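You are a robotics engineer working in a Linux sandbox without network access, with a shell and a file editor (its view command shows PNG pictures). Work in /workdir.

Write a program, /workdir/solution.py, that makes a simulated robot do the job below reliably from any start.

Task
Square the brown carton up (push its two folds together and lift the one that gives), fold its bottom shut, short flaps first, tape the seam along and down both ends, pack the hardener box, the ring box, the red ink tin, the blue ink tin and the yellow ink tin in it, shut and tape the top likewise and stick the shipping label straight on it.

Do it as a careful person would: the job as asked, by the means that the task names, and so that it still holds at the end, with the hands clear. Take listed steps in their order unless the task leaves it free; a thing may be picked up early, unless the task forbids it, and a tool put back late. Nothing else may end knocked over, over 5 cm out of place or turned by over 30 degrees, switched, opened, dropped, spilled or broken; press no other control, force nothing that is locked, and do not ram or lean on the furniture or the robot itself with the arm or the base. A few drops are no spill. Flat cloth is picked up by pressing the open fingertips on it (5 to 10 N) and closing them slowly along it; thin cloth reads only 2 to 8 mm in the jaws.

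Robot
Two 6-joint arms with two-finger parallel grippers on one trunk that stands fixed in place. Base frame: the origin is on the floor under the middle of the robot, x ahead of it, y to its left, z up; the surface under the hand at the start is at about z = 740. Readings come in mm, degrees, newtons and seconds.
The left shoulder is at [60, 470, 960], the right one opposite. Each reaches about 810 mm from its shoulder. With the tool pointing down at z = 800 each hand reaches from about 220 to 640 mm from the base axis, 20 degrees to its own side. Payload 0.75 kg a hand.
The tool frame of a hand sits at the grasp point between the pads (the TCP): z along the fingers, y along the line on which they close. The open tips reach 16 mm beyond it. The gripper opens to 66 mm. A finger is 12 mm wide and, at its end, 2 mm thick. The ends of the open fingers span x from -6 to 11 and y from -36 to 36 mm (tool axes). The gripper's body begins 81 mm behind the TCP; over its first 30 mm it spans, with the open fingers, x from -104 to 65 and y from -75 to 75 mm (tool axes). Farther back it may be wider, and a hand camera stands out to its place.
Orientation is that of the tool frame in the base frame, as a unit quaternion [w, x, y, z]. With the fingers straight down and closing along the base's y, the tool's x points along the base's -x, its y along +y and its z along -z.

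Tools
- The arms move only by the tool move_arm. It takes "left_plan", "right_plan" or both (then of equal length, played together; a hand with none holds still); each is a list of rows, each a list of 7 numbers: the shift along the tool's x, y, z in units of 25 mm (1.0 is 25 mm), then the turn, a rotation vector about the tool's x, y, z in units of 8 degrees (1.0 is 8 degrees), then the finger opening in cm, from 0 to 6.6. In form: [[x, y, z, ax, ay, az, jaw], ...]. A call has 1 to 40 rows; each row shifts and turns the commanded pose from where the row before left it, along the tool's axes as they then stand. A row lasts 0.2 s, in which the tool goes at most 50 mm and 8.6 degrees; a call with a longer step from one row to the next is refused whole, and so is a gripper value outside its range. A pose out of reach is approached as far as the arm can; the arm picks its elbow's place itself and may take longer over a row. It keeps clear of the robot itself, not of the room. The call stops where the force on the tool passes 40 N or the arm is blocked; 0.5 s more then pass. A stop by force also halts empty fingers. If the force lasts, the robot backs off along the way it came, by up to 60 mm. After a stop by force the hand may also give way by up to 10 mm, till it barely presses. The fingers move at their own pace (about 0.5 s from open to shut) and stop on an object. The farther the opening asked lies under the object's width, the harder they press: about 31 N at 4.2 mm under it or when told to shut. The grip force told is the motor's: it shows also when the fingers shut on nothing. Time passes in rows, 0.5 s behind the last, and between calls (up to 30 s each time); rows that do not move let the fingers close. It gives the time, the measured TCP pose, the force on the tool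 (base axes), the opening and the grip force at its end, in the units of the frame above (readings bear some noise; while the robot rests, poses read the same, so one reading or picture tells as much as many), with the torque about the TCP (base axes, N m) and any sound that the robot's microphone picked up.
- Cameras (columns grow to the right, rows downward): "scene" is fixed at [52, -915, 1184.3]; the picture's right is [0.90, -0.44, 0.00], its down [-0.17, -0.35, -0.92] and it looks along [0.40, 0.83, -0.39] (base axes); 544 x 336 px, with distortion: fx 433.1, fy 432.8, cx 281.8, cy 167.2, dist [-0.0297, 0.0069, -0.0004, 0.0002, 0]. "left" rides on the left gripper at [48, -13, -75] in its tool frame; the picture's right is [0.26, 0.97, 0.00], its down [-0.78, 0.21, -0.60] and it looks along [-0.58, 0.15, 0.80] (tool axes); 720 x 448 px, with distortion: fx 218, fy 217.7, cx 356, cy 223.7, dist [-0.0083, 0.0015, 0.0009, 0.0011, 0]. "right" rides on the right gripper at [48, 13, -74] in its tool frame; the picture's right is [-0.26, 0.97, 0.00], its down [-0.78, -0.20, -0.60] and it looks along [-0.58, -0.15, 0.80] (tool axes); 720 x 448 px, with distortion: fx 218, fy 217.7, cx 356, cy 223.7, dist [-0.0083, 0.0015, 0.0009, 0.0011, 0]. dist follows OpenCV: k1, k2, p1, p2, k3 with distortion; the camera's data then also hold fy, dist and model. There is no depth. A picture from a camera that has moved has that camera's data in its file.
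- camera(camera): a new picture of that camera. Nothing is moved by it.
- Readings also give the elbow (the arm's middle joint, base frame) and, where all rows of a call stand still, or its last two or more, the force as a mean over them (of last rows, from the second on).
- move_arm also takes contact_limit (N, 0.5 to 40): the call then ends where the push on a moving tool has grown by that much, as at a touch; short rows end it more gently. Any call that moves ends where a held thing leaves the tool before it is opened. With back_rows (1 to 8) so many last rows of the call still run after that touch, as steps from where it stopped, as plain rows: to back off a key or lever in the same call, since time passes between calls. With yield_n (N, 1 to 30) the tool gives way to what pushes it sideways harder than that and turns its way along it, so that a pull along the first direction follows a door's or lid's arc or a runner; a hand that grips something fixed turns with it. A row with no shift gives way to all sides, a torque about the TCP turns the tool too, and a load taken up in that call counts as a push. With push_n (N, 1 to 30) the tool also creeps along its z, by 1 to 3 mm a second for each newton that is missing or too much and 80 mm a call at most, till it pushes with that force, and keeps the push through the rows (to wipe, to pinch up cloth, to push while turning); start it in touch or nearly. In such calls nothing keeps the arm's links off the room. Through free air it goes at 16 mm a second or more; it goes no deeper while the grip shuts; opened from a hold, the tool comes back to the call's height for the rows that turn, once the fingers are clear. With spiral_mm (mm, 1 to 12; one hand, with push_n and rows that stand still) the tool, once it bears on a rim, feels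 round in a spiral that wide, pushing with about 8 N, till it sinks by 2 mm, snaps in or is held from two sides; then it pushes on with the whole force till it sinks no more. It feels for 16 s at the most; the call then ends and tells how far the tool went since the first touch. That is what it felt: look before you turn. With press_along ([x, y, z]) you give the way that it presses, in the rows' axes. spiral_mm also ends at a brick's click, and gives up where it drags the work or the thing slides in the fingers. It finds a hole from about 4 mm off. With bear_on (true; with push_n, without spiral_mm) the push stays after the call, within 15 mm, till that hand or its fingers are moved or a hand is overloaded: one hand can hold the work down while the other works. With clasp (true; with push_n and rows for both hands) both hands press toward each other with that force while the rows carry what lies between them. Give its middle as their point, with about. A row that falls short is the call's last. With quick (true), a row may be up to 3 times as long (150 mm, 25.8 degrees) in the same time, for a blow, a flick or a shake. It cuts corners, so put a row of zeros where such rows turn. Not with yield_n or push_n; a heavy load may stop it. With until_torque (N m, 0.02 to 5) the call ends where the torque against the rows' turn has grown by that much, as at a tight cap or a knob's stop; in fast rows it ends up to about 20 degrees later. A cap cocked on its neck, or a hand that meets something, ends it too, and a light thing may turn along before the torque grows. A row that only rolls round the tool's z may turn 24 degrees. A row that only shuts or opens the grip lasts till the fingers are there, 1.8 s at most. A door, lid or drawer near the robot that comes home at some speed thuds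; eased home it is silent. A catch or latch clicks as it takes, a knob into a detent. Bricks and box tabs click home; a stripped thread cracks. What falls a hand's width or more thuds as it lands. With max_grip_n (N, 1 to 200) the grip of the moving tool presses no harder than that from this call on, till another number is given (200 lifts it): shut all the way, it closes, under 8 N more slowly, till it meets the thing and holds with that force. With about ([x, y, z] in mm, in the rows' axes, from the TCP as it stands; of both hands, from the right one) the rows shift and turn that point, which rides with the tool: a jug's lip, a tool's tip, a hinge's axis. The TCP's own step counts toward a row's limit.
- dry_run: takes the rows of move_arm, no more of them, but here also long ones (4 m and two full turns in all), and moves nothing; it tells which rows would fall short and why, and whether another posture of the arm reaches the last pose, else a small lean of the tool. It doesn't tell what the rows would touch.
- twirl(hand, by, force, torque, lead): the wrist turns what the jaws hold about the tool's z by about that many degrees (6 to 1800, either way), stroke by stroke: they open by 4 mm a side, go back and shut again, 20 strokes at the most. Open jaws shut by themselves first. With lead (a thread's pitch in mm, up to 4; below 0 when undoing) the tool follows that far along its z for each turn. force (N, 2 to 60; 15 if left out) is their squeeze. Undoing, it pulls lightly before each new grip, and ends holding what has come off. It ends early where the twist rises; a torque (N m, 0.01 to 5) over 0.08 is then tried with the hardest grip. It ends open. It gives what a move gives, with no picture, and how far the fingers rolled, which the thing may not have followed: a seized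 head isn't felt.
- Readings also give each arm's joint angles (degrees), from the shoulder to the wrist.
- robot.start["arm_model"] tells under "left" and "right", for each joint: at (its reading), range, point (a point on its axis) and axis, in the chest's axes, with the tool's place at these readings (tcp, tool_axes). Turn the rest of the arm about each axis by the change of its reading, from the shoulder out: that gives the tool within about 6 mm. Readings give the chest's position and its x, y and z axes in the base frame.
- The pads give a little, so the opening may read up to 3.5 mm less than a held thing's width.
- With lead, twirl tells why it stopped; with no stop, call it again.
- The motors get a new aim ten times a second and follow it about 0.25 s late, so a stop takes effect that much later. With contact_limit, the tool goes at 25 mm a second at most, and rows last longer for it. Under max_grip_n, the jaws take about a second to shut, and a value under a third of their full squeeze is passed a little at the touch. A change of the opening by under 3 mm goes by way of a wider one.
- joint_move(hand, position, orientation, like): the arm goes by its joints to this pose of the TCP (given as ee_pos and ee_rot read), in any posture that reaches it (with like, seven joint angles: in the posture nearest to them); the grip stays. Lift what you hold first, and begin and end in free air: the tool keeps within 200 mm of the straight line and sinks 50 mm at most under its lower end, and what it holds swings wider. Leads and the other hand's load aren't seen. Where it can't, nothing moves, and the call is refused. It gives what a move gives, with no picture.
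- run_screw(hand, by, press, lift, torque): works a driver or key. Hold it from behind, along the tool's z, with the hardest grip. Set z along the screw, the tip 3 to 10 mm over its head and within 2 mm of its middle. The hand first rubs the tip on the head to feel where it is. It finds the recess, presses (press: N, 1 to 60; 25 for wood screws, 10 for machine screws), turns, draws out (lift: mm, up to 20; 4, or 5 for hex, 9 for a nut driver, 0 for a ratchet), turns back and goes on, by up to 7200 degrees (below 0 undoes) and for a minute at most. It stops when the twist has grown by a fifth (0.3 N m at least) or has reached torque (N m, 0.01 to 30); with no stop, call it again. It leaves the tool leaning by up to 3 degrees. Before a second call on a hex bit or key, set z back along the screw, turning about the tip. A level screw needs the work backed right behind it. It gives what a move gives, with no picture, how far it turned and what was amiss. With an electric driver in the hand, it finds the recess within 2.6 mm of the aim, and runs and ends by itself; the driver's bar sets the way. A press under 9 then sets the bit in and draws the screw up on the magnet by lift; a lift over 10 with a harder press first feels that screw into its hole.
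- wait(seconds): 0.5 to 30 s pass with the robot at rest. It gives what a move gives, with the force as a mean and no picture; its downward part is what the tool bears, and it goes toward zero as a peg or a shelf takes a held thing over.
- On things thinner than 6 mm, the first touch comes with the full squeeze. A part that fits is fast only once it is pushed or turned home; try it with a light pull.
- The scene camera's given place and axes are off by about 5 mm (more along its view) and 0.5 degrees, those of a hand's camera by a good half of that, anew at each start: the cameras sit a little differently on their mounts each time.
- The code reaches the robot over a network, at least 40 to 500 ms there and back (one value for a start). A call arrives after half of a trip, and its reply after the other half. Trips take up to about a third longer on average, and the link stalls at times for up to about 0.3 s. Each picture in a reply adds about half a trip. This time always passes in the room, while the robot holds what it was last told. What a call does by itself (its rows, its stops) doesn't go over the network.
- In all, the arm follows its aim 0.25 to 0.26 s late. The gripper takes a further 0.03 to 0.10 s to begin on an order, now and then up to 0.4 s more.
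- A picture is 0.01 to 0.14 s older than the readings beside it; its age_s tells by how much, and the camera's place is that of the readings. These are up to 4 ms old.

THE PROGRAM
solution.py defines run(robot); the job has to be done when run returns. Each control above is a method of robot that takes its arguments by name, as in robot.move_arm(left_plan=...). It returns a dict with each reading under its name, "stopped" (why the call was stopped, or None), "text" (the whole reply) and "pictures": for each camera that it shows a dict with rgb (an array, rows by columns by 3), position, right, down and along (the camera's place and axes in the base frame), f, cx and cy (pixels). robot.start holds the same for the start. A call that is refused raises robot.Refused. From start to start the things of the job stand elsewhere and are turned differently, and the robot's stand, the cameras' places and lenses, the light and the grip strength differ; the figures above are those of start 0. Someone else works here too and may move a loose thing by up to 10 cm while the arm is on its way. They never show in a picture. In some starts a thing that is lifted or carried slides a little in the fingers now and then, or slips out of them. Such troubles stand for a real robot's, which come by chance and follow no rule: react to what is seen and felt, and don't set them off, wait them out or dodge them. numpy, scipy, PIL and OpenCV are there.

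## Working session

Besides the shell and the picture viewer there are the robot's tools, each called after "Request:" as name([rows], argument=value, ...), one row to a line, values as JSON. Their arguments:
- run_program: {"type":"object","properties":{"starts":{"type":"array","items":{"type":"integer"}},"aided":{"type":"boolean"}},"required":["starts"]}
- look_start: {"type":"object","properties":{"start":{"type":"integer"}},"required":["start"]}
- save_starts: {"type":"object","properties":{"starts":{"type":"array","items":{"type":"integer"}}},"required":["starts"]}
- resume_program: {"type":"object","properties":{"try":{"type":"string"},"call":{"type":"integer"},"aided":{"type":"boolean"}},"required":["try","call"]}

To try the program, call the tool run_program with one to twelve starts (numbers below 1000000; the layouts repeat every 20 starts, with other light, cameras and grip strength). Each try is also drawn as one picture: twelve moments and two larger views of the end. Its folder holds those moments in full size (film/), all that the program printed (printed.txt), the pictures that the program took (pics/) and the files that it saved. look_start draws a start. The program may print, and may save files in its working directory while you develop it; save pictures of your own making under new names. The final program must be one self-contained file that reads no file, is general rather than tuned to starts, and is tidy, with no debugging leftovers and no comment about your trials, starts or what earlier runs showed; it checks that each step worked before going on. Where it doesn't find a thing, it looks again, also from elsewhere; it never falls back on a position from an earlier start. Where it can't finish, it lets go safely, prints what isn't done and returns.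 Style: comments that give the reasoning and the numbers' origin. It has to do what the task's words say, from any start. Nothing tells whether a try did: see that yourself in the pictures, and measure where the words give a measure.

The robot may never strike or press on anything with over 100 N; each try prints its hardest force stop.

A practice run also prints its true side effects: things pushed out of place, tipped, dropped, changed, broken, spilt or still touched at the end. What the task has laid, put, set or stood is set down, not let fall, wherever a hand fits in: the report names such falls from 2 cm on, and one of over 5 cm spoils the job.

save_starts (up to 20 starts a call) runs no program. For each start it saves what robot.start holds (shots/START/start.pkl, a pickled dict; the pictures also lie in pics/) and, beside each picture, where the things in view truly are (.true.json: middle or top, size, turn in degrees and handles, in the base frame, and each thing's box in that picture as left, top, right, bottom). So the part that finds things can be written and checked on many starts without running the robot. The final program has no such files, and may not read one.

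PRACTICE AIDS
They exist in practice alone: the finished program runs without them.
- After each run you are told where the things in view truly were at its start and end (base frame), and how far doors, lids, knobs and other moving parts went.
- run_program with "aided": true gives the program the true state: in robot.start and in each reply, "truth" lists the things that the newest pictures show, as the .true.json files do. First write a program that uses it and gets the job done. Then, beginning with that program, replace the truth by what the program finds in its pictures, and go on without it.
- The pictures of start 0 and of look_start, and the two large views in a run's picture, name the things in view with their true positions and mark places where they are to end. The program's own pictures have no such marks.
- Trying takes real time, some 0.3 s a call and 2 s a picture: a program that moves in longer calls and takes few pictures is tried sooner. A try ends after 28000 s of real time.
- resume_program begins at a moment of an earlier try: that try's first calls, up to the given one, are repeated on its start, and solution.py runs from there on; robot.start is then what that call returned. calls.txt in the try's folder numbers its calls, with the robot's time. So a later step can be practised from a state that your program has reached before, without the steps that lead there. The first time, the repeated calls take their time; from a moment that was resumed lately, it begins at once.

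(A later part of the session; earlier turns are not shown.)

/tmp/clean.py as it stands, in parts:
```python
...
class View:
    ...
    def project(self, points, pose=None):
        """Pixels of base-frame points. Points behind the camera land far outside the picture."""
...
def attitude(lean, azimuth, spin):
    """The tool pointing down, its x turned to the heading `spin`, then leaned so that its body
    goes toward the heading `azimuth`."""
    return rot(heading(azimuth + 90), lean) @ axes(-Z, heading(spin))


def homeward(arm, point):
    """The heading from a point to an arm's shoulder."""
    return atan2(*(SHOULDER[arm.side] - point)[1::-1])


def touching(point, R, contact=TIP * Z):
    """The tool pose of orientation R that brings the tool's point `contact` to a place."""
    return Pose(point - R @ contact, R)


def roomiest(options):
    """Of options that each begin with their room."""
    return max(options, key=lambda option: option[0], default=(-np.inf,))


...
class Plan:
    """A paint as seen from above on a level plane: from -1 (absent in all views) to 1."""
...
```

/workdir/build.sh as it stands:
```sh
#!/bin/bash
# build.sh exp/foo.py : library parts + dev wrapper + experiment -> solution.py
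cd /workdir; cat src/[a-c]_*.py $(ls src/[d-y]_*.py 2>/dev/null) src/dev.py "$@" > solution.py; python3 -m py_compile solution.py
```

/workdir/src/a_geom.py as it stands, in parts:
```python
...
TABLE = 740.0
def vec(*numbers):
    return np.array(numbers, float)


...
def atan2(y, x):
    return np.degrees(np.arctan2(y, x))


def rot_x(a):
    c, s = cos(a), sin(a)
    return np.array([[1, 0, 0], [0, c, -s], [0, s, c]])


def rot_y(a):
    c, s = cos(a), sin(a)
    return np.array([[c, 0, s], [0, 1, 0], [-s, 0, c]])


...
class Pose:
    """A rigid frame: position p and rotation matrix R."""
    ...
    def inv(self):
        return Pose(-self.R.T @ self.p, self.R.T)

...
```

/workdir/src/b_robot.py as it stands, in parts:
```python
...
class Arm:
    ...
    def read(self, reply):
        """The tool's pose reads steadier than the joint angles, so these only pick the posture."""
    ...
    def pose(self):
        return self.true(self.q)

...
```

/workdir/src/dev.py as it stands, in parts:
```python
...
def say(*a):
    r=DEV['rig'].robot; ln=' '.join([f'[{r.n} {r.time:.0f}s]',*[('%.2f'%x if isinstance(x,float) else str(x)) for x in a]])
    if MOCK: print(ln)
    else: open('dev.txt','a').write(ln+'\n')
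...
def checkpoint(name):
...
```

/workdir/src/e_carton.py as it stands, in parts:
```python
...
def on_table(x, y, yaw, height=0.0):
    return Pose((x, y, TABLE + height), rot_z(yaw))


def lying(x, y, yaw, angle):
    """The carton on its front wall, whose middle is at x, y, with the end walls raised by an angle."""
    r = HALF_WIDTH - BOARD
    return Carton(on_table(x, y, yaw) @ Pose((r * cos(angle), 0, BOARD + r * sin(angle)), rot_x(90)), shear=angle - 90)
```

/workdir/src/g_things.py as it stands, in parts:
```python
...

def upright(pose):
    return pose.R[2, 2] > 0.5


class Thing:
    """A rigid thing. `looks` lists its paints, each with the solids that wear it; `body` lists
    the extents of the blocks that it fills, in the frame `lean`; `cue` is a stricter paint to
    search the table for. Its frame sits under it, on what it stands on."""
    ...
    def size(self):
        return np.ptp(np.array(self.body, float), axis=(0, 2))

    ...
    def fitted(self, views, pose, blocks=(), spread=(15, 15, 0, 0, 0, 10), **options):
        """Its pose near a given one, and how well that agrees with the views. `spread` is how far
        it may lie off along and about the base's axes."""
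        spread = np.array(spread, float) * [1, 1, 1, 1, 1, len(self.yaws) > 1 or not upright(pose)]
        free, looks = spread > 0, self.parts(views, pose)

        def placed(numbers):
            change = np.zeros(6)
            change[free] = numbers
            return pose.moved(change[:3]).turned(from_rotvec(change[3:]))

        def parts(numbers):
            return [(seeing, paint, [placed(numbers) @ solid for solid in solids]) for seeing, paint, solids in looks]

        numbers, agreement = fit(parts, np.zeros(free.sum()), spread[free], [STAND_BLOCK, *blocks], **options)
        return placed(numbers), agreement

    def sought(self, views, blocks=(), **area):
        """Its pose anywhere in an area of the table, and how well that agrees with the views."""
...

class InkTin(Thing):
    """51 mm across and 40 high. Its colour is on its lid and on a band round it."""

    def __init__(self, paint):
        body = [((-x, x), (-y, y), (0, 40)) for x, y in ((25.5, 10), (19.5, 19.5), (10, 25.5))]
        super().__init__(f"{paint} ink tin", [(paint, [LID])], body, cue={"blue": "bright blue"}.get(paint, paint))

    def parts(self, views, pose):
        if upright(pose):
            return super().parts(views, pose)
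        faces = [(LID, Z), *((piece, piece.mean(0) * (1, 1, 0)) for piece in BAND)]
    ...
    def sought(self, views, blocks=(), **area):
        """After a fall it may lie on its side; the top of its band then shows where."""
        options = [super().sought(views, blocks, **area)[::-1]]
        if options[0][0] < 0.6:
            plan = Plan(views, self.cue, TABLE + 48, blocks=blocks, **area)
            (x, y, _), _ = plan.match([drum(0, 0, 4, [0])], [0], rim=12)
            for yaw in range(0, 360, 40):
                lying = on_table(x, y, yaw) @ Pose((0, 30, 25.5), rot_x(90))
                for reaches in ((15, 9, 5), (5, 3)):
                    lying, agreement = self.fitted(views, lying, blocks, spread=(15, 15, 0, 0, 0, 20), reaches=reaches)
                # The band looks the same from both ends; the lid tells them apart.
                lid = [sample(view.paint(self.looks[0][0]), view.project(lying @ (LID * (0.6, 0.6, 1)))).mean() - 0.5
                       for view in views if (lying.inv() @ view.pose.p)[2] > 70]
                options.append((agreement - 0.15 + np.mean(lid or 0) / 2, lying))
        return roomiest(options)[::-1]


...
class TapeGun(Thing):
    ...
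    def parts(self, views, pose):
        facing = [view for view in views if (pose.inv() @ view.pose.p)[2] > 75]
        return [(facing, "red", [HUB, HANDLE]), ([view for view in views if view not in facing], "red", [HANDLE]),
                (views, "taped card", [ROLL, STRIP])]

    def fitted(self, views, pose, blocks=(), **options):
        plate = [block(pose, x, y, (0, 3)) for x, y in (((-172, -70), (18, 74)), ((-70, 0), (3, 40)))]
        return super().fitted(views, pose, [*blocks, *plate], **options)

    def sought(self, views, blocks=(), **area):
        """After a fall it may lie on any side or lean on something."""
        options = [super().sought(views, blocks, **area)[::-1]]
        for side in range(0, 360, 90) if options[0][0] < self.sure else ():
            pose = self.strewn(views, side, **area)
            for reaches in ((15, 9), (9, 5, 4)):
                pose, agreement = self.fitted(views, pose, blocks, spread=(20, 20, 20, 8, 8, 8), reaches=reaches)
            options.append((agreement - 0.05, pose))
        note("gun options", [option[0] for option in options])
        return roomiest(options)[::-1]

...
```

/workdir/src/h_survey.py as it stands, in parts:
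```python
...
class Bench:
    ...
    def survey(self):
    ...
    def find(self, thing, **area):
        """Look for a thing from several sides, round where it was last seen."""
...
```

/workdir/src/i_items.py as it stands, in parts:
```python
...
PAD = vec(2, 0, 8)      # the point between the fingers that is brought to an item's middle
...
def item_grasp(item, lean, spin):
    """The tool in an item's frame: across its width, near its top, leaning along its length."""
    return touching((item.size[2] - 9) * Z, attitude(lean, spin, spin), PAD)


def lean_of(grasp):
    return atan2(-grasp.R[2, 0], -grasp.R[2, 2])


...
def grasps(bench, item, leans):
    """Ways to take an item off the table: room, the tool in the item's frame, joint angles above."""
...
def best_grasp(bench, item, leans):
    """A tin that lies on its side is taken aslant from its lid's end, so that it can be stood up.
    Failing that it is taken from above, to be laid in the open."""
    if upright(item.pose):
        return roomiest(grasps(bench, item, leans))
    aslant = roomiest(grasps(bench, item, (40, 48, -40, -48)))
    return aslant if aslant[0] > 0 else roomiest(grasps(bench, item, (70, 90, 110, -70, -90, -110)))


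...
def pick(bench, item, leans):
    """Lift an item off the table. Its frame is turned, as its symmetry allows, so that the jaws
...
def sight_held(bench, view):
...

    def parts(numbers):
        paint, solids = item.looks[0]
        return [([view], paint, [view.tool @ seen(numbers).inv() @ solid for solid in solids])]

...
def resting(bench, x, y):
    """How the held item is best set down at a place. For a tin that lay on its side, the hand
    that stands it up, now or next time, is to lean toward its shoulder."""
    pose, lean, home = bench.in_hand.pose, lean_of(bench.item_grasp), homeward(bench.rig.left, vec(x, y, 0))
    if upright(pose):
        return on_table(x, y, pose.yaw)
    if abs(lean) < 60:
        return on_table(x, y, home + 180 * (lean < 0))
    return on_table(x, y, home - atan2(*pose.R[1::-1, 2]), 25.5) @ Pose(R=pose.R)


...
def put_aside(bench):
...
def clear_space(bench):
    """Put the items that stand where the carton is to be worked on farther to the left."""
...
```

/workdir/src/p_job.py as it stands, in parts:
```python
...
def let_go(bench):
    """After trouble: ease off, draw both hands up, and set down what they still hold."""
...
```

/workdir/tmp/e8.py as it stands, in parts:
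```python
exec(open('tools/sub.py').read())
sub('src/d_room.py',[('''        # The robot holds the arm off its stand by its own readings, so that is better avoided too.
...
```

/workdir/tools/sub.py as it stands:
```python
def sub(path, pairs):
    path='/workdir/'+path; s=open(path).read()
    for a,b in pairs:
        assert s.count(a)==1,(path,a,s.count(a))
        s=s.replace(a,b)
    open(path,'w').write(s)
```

View /workdir/tmp/m.png

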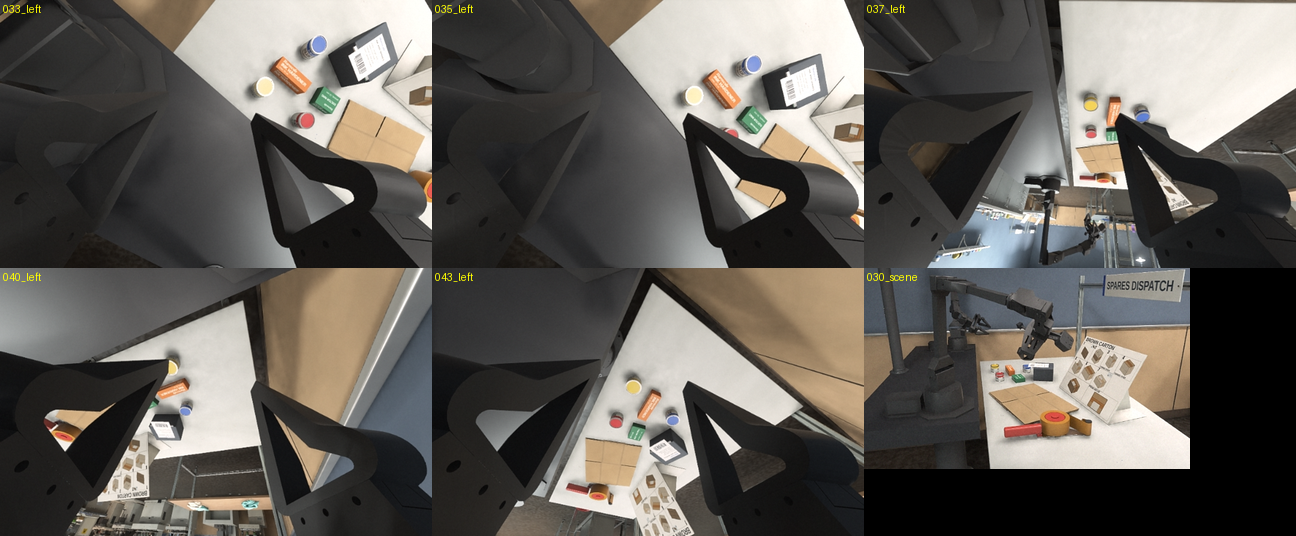

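View /workdir/tmp/m2.png

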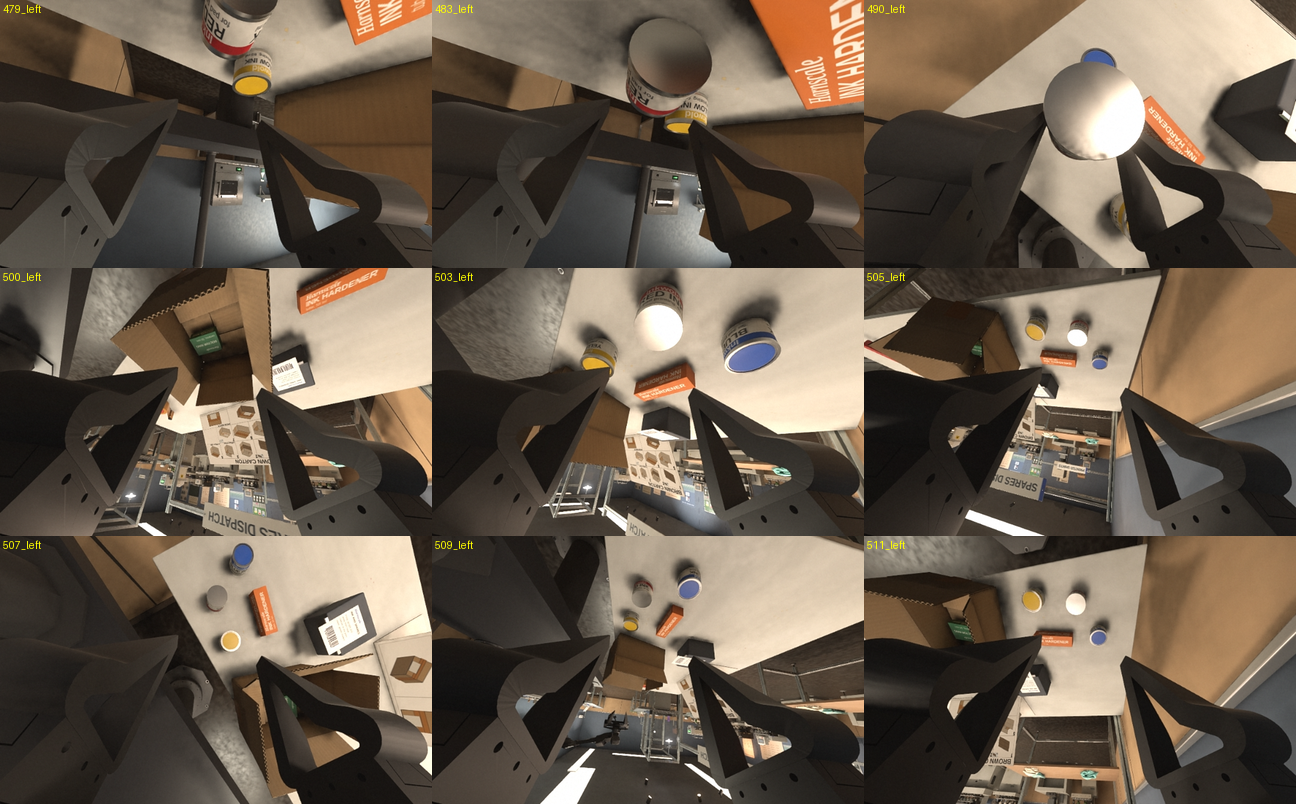

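```bash
cd /workdir && sed -n 120,152p src/dev.py; grep -n "note(\|tell(\|say(" src/i_items.py src/h_survey.py src/g_things.py; python3 - <<'E'
exec(open('tools/sub.py').read())
sub('src/g_things.py',[('''def upright(pose):
    return pose.R[2, 2] > 0.5
''','''def upright(pose):
    return pose.R[2, 2] > 0.5


def on_side(pose):
    return abs(pose.R[2, 2]) < 0.5
'''),
('len(self.yaws) > 1 or not upright(pose)]','len(self.yaws) > 1 or on_side(pose)]'),
('''

class InkTin(Thing):''','''
# A tin on its side and on its lid: how high its band shows, and its pose from the spot under that.
FALLEN = [(48, Pose((0, 30, 25.5), rot_x(90))), (10, Pose((0, 22, 40), rot_x(180)))]


class InkTin(Thing):'''),
('''        """After a fall it may lie on its side; the top of its band then shows where."""
        options = [super().sought(views, blocks, **area)[::-1]]
        if options[0][0] < 0.6:
            plan = Plan(views, self.cue, TABLE + 48, blocks=blocks, **area)
''','''        """After a fall it may lie on its side or stand on its lid; its band then shows where."""
        options, paint = [super().sought(views, blocks, **area)[::-1]], self.looks[0][0]
        for height, fallen in FALLEN if options[0][0] < 0.6 else ():
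            plan = Plan(views, self.cue if on_side(fallen) else paint, TABLE + height, blocks=blocks, **area)
'''),
('lying = on_table(x, y, yaw) @ Pose((0, 30, 25.5), rot_x(90))','pose = on_table(x, y, yaw) @ fallen'),
('lying, agreement = self.fitted(views, lying, blocks','pose, agreement = self.fitted(views, pose, blocks'),
('view.paint(self.looks[0][0]), view.project(lying @','view.paint(paint), view.project(pose @'),
('(lying.inv() @ view.pose.p)','(pose.inv() @ view.pose.p)'),
('np.mean(lid or 0) / 2, lying))','np.mean(lid or 0) / 2, pose))')])
sub('src/i_items.py',[('''    return touching((item.size[2] - 9) * Z, attitude(lean, spin, spin), PAD)''',
'''    height = item.size[2] - 9 if abs(lean) < 120 else item.size[2] / 2      # the latter if it is upside down
    return touching(height * Z, attitude(lean, spin, spin), PAD)'''),
('''    Failing that it is taken from above, to be laid in the open."""
    if upright(item.pose):
        return roomiest(grasps(bench, item, leans))
''','''    Failing that it is taken from above, to be laid in the open. One on its lid is first laid on its side."""
    if not on_side(item.pose):
        return roomiest(grasps(bench, item, leans if upright(item.pose) else (132, 140, -132, -140)))
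'''),
('''    def parts(numbers):
        paint, solids = item.looks[0]
        return [([view], paint''','''    def parts(numbers):
        _, paint, solids = item.parts([view], view.tool @ grasp.inv())[0]
        return [([view], paint'''),
('''    return on_table(x, y, home - atan2(*pose.R[1::-1, 2]), 25.5) @ Pose(R=pose.R)''',
'''    R = pose.R if on_side(pose) else rot_y(-90 * np.sign(lean))
    return on_table(x, y, home - atan2(*R[1::-1, 2]), 25.5) @ Pose(R=R)''')])
E
cat > exp/ud.py <<'E'

def flip(bench, tin):
    """practice only: stand a tin on its lid"""
    rig, arm = bench.rig, bench.rig.left
    g = globals(); keep = g['resting'], g['best_grasp']
    pick(bench, tin, (45, -45))
    def rest1(bench, x, y):
        R = rot_y(-90 * np.sign(lean_of(bench.item_grasp)))
        return on_table(x, y, homeward(arm, vec(x, y, 0)) + 180 - atan2(*R[1::-1, 2]), 25.5) @ Pose(R=R)
    g['resting'] = rest1; put_aside(bench)
    g['best_grasp'] = lambda bench, item, leans: roomiest(grasps(bench, item, leans))
    pick(bench, tin, (132, 140, -132, -140))
    def rest2(bench, x, y):
        return on_table(x, y, homeward(arm, vec(x, y, 0)) + 180 * (lean_of(bench.item_grasp) < 0), 40) @ Pose(R=rot_x(180))
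    g['resting'] = rest2; put_aside(bench)
    g['resting'], g['best_grasp'] = keep

def main(bench):
    bench.survey(); checkpoint('survey')
    clear_space(bench)
    for tin in bench.tins: flip(bench, tin)
    checkpoint('flipped')
    for tin in bench.tins:
        say('SET', tin.name, tin.pose.p)
        tin.pose = on_table(*(tin.pose.p[:2] + (30, -50)), 0)
        try:
            bench.find(tin)
            for k in range(4):
                say('NOW', tin.name, tin.pose.p, tin.pose.R[:, 2])
                if upright(tin.pose): break
                pick(bench, tin, (0, 15)); put_aside(bench)
            bench.find(tin); say('END', tin.name, tin.pose.p, tin.pose.R[:, 2]); print(tin.name, upright(tin.pose), k)
        except Trouble as t:
            say('TROUBLE', str(t)); print(t); let_go(bench)
E
./build.sh exp/ud.py
```

```text
    say('      label',rig.robot.n-g['n'],'in carton',b.carton.pose.inv()@p,'in tool',rig.left.pose.inv()@p,{k:v for k,v in g.items() if k not in('name','n','centre')})
def trace():
    import traceback; tb=traceback.format_exc(); say('TROUBLE line ',' '.join(re.findall(r'in (\w+)\n',tb)),tb.strip().split('\n')[-1])
NAMES='survey clear square stood short long taped upright flared packed short2 long2 taped2 label pressed tidy'.split()
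def steps(bench,first='survey',last='tidy'):
    for k in range(NAMES.index(first),NAMES.index(last)+1):
        if not done(bench,STEPS[k][1]): print('NOT DONE',NAMES[k]); return
        if k==0: gauge()
        checkpoint(NAMES[k])
    print('done')
def cshow(tag,want=None,cam='scene'):
    """true pose of the carton against a wanted one"""
    if MOCK: return
    rig=DEV['rig']; rig.look(cam); T={t['name']:t for t in rig.robot.fresh}
    P={k[13:]:DEV['G']@vec(*t['centre']) for k,t in T.items() if k.startswith('brown carton') and 'centre' in t}
    s=tag
    for a in rig.arms.values(): s+=f' {a.side[0].upper()} err{a.pose.p-a.goal.p} rot{rotvec(a.goal.R.T@a.pose.R).round()} F{a.force.round()}'
    for w in ('right','back','left','front'):
        if w+' top flap' in P and w+' bottom flap' in P:
            d=P[w+' bottom flap']-P[w+' top flap']; s+=f' axis el {atan2(d[2],np.hypot(*d[:2])):.0f}'; break
    if want: s+=f' (want {np.degrees(np.arcsin(want.pose.R[2,2])):.0f})'+''.join(f' {w[0]}{(want.pose.inv()@P[w+" wall"]).round()}' for w in ('left','right','back') if w+' wall' in P)
    say(s,'W',*[T[k]['now'] for k in ('brown carton right wall',) if k in T])
def forward_to(run,n):
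    """after thawing an earlier checkpoint of a run that is resumed at call n"""
    rig=DEV['rig']
    for e in _pk.load(open(f'/workdir/runs/{run}/log.pkl','rb'))['log']:
        if rig.robot.n<e['n']<=n and e['call']!='camera':
            for s,a in rig.arms.items():
                for row in e['kw'].get(s+'_plan',[]): a.aim=a.aim@Pose(vec(*row[:3])*25,from_rotvec(vec(*row[3:6])*8)); a.jaw=row[6]*10
                if e['kw'].get('hand')==s: a.aim=Pose(e['kw']['position'],Rotation.from_quat(np.roll(e['kw']['orientation'],-1)).as_matrix())
                a.read(e['reply']); a.goal_q=a.q.copy()
                if e['reply']['stopped']: a.restart()
    rig.robot.n=n
src/i_items.py:76:        note(f"take {item.name}", (room,))
src/i_items.py:87:        note("close look", (agreement, pose.p - item.pose.p))
src/i_items.py:123:    note("held", (agreement, numbers[:3], numbers[3]))
src/i_items.py:164:            note("fell in", (len(spots),))
src/h_survey.py:130:        note("calibration", (agreement,))
src/h_survey.py:173:                note("find", (agreement, pose))
src/h_survey.py:188:        note(thing.name, (agreement, pose.p - before.p))
src/h_survey.py:234:                note("carton", (agreement, numbers))
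src/h_survey.py:243:        note("bent carton", (agreement, numbers))
src/h_survey.py:258:        tell("seen")
src/h_survey.py:276:        note("carton still", (agreement, numbers))
src/g_things.py:165:        note("gun options", [option[0] for option in options])
```

Request:
run_program(starts=[152,153,124])

```text
start 152: the program ran to its end; ended at 440 s after 258 calls; force stops 0; side effects: none; picture: runs/104_start152/film.png
truly, at the start (base frame, mm): hardener box middle [488.0, 245.0, 756.0], turned 80.0 degrees; brown carton inside top [435.0, -120.0, 823.0], turned -90.0 degrees; ring box middle [475.0, 65.0, 752.0], turned -86.0 degrees; ink tin middle [372.0, 55.0, 760.0], turned -2.0 degrees; ink tin middle [378.0, 140.0, 760.0], turned -2.0 degrees; ink tin middle [370.0, 224.0, 760.0], turned -2.0 degrees; shipping label middle [620.0, 110.0, 815.0], turned -90.0 degrees; brown carton left bottom flap middle [393.0, -90.0, 748.0], turned to 0.0 degrees (shut 90.0, open 0.0); brown carton front bottom flap middle [389.0, -120.0, 742.0], turned to 0.0 degrees (shut 90.0, open 0.0); brown carton left wall middle [480.0, -90.0, 748.0], turned to 2.0 degrees (shut 90.0, open 0.0); brown carton back bottom flap middle [389.0, -280.0, 751.0], turned to 0.0 degrees (shut 90.0, open 0.0); brown carton right bottom flap middle [393.0, -310.0, 745.0], turned to -0.0 degrees (shut 90.0, open 0.0); brown carton back wall middle [480.0, -280.0, 751.0], turned to 178.0 degrees (shut 90.0, open 0.0); brown carton left top flap middle [567.0, -90.0, 748.0], turned to 0.0 degrees (shut 90.0, open 0.0); brown carton right wall middle [480.0, -310.0, 745.0], turned to 2.0 degrees (shut 90.0, open 0.0); brown carton front top flap middle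 [571.0, -120.0, 742.0], turned to 0.0 degrees (shut 90.0, open 0.0)
truly, at the end (base frame, mm): brown carton middle [480.0, -120.0, 742.0], turned -90.0 degrees; hardener box middle [488.0, 245.0, 756.0], turned 80.0 degrees; brown carton inside top [435.0, -120.0, 823.0], turned -90.0 degrees; ring box middle [369.0, 415.0, 752.0], turned -87.0 degrees; ink tin middle [370.0, 311.0, 760.0], turned 157.0 degrees; ink tin middle [474.0, 429.0, 760.0], turned -96.0 degrees; ink tin middle [370.0, 223.0, 760.0], turned -171.0 degrees; shipping label middle [620.0, 110.0, 815.0], turned -90.0 degrees; label feeder middle [646.0, 110.0, 777.0], turned -90.0 degrees; red tape gun middle [509.0, -526.0, 769.0], turned 10.0 degrees; brown carton left bottom flap middle [393.0, -90.0, 748.0], turned to 0.0 degrees (shut 90.0, open 0.0); brown carton left wall middle [480.0, -90.0, 748.0], turned to 2.0 degrees (shut 90.0, open 0.0); brown carton front bottom flap middle [389.0, -120.0, 742.0], turned to 0.0 degrees (shut 90.0, open 0.0); brown carton left top flap middle [567.0, -90.0, 748.0], turned to 0.0 degrees (shut 90.0, open 0.0); brown carton right bottom flap middle [393.0, -310.0, 745.0], turned to -0.0 degrees (shut 90.0, open 0.0); brown carton front top flap middle [571.0, -120.0, 742.0], turned to 0.0 degrees (shut 90.0, open 0.0)
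truly, parts that move: brown carton left bottom flap turns from 90 (shut) to 0 (open) degrees: 0 at the start, 0 to 0 on the way, 0 at the end; brown carton front bottom flap turns from 90 (shut) to 0 (open) degrees: 0 at the start, 0 to 0 on the way, 0 at the end; brown carton left wall turns from 90 (shut) to 0 (open) degrees: 2 at the start, 2 to 2 on the way, 2 at the end; brown carton back bottom flap turns from 90 (shut) to 0 (open) degrees: 0 at the start, 0 to 0 on the way, 0 at the end; brown carton right bottom flap turns from 90 (shut) to 0 (open) degrees: -0 at the start, -0 to -0 on the way, -0 at the end; brown carton back wall turns from 90 (shut) to 0 (open) degrees: 178 at the start, 178 to 178 on the way, 178 at the end; brown carton left top flap turns from 90 (shut) to 0 (open) degrees: 0 at the start, 0 to 0 on the way, 0 at the end; brown carton right wall turns from 90 (shut) to 0 (open) degrees: 2 at the start, 2 to 2 on the way, 2 at the end
the red ink tin was not found
the blue ink tin could not be picked up
the yellow ink tin was not found

start 153: the program ran to its end; ended at 60 s after 35 calls; force stops 0; side effects: none; picture: runs/104_start153/film.png
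truly, at the start (base frame, mm): brown carton middle [385.0, -213.0, 742.0], turned -72.0 degrees; hardener box middle [375.0, 151.0, 756.0], turned -86.0 degrees; brown carton inside top [343.0, -227.0, 823.0], turned -72.0 degrees; ring box middle [403.0, 7.0, 752.0], turned 100.0 degrees; ink tin middle [302.0, 32.0, 760.0], turned 6.0 degrees; ink tin middle [480.0, 153.0, 760.0], turned -160.0 degrees; ink tin middle [288.0, 199.0, 760.0], turned 2.0 degrees; shipping label middle [525.0, 30.0, 815.0], turned -108.0 degrees; brown carton left wall middle [376.0, -184.0, 748.0], turned to 2.0 degrees (shut 90.0, open 0.0); brown carton left bottom flap middle [293.0, -212.0, 748.0], turned to 0.0 degrees (shut 90.0, open 0.0); brown carton left top flap middle [459.0, -157.0, 748.0], turned to 0.0 degrees (shut 90.0, open 0.0); brown carton front bottom flap middle [299.0, -241.0, 742.0], turned to 0.0 degrees (shut 90.0, open 0.0); brown carton front top flap middle [472.0, -184.0, 742.0], turned to 0.0 degrees (shut 90.0, open 0.0); label feeder middle [550.0, 22.0, 777.0], turned -108.0 degrees; brown carton back wall middle [435.0, -365.0, 751.0], turned to 178.0 degrees (shut 90.0, open 0.0); brown carton back bottom flap middle [348.0, -393.0, 751.0], turned to 0.0 degrees (shut 90.0, open 0.0)
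truly, at the end (base frame, mm): brown carton middle [385.0, -213.0, 742.0], turned -72.0 degrees; hardener box middle [375.0, 151.0, 756.0], turned -86.0 degrees; brown carton inside top [343.0, -227.0, 823.0], turned -72.0 degrees; ring box middle [403.0, 7.0, 752.0], turned 100.0 degrees; ink tin middle [302.0, 32.0, 760.0], turned 6.0 degrees; ink tin middle [480.0, 153.0, 760.0], turned -160.0 degrees; ink tin middle [288.0, 199.0, 760.0], turned 2.0 degrees; shipping label middle [525.0, 30.0, 815.0], turned -108.0 degrees; red tape gun middle [411.0, -560.0, 769.0], turned 1.0 degrees; brown carton right bottom flap middle [361.0, -421.0, 745.0], turned to -0.0 degrees (shut 90.0, open 0.0); brown carton back bottom flap middle [348.0, -393.0, 751.0], turned to 0.0 degrees (shut 90.0, open 0.0); brown carton back wall middle [435.0, -365.0, 751.0], turned to 178.0 degrees (shut 90.0, open 0.0); brown carton right top flap middle [528.0, -366.0, 745.0], turned to -0.0 degrees (shut 90.0, open 0.0); brown carton back top flap middle [522.0, -336.0, 751.0], turned to 0.0 degrees (shut 90.0, open 0.0); brown carton front bottom flap middle [299.0, -241.0, 742.0], turned to 0.0 degrees (shut 90.0, open 0.0)
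truly, parts that move: brown carton left wall turns from 90 (shut) to 0 (open) degrees: 2 at the start, 2 to 2 on the way, 2 at the end; brown carton left bottom flap turns from 90 (shut) to 0 (open) degrees: 0 at the start, 0 to 0 on the way, 0 at the end; brown carton left top flap turns from 90 (shut) to 0 (open) degrees: 0 at the start, 0 to 0 on the way, 0 at the end; brown carton front bottom flap turns from 90 (shut) to 0 (open) degrees: 0 at the start, 0 to 0 on the way, 0 at the end; brown carton front top flap turns from 90 (shut) to 0 (open) degrees: 0 at the start, 0 to 0 on the way, 0 at the end; brown carton back wall turns from 90 (shut) to 0 (open) degrees: 178 at the start, 178 to 178 on the way, 178 at the end; brown carton back bottom flap turns from 90 (shut) to 0 (open) degrees: 0 at the start, 0 to 0 on the way, 0 at the end; brown carton back top flap turns from 90 (shut) to 0 (open) degrees: 0 at the start, 0 to 0 on the way, 0 at the end
Traceback (most recent call last):
  File "solution.py", line 3282, in run
  File "solution.py", line 3358, in main
  File "solution.py", line 1437, in survey
  File "solution.py", line 1477, in find
<run_path>.Trouble: the label feeder was not found

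start 124: the program ran to its end; ended at 415 s after 209 calls; force stops 0; side effects: sp ink yellow is still touched; picture: runs/104_start124/film.png
truly, at the start (base frame, mm): brown carton middle [380.0, -120.0, 742.0], turned -90.0 degrees; hardener box middle [410.0, 270.0, 756.0], turned -79.0 degrees; brown carton inside top [335.0, -120.0, 823.0], turned -90.0 degrees; ring box middle [417.0, 52.0, 752.0], turned -160.0 degrees; ink tin middle [311.0, 64.0, 760.0], turned -128.0 degrees; ink tin middle [278.0, 140.0, 760.0], turned -2.0 degrees; ink tin middle [495.0, 233.0, 760.0], turned 157.0 degrees; shipping label middle [520.0, 110.0, 815.0], turned -90.0 degrees; brown carton left wall middle [380.0, -90.0, 748.0], turned to 2.0 degrees (shut 90.0, open 0.0); brown carton left top flap middle [467.0, -90.0, 748.0], turned to 0.0 degrees (shut 90.0, open 0.0); brown carton front top flap middle [471.0, -120.0, 742.0], turned to 0.0 degrees (shut 90.0, open 0.0); brown carton left bottom flap middle [293.0, -90.0, 748.0], turned to 0.0 degrees (shut 90.0, open 0.0); brown carton front bottom flap middle [289.0, -120.0, 742.0], turned to 0.0 degrees (shut 90.0, open 0.0); brown carton back wall middle [380.0, -280.0, 751.0], turned to 178.0 degrees (shut 90.0, open 0.0); brown carton back top flap middle [471.0, -280.0, 751.0], turned to 0.0 degrees (shut 90.0, open 0.0); brown carton back bottom flap middle [289.0, -280.0, 751.0], turned to 0.0 degrees (shut 90.0, open 0.0)
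truly, at the end (base frame, mm): brown carton middle [380.0, -120.0, 742.0], turned -90.0 degrees; hardener box middle [410.0, 270.0, 756.0], turned -79.0 degrees; brown carton inside top [335.0, -120.0, 823.0], turned -90.0 degrees; ring box middle [504.0, 342.0, 752.0], turned -159.0 degrees; ink tin middle [312.0, 222.0, 760.0], turned -86.0 degrees; ink tin middle [427.0, 431.0, 760.0], turned -179.0 degrees; ink tin middle [296.0, 348.0, 1017.0], turned -135.0 degrees; shipping label middle [520.0, 110.0, 815.0], turned -90.0 degrees; red tape gun middle [409.0, -526.0, 769.0], turned 10.0 degrees; brown carton right wall middle [380.0, -310.0, 745.0], turned to 2.0 degrees (shut 90.0, open 0.0); brown carton right bottom flap middle [293.0, -310.0, 745.0], turned to -0.0 degrees (shut 90.0, open 0.0); brown carton back wall middle [380.0, -280.0, 751.0], turned to 178.0 degrees (shut 90.0, open 0.0); brown carton right top flap middle [467.0, -310.0, 745.0], turned to -0.0 degrees (shut 90.0, open 0.0); brown carton back bottom flap middle [289.0, -280.0, 751.0], turned to 0.0 degrees (shut 90.0, open 0.0); brown carton back top flap middle [471.0, -280.0, 751.0], turned to 0.0 degrees (shut 90.0, open 0.0); label feeder middle [546.0, 110.0, 777.0], turned -90.0 degrees
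truly, parts that move: brown carton left wall turns from 90 (shut) to 0 (open) degrees: 2 at the start, 2 to 2 on the way, 2 at the end; brown carton left top flap turns from 90 (shut) to 0 (open) degrees: 0 at the start, 0 to 0 on the way, 0 at the end; brown carton front top flap turns from 90 (shut) to 0 (open) degrees: 0 at the start, 0 to 0 on the way, 0 at the end; brown carton left bottom flap turns from 90 (shut) to 0 (open) degrees: 0 at the start, 0 to 0 on the way, 0 at the end; brown carton front bottom flap turns from 90 (shut) to 0 (open) degrees: 0 at the start, 0 to 0 on the way, 0 at the end; brown carton back wall turns from 90 (shut) to 0 (open) degrees: 178 at the start, 178 to 178 on the way, 178 at the end; brown carton back top flap turns from 90 (shut) to 0 (open) degrees: 0 at the start, 0 to 0 on the way, 0 at the end; brown carton back bottom flap turns from 90 (shut) to 0 (open) degrees: 0 at the start, 0 to 0 on the way, 0 at the end
Traceback (most recent call last):
  File "solution.py", line 3282, in run
  File "solution.py", line 3360, in main
  File "solution.py", line 3349, in flip
  File "solution.py", line 1807, in put_aside
<run_path>.Trouble: the yellow ink tin could not be set down
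```

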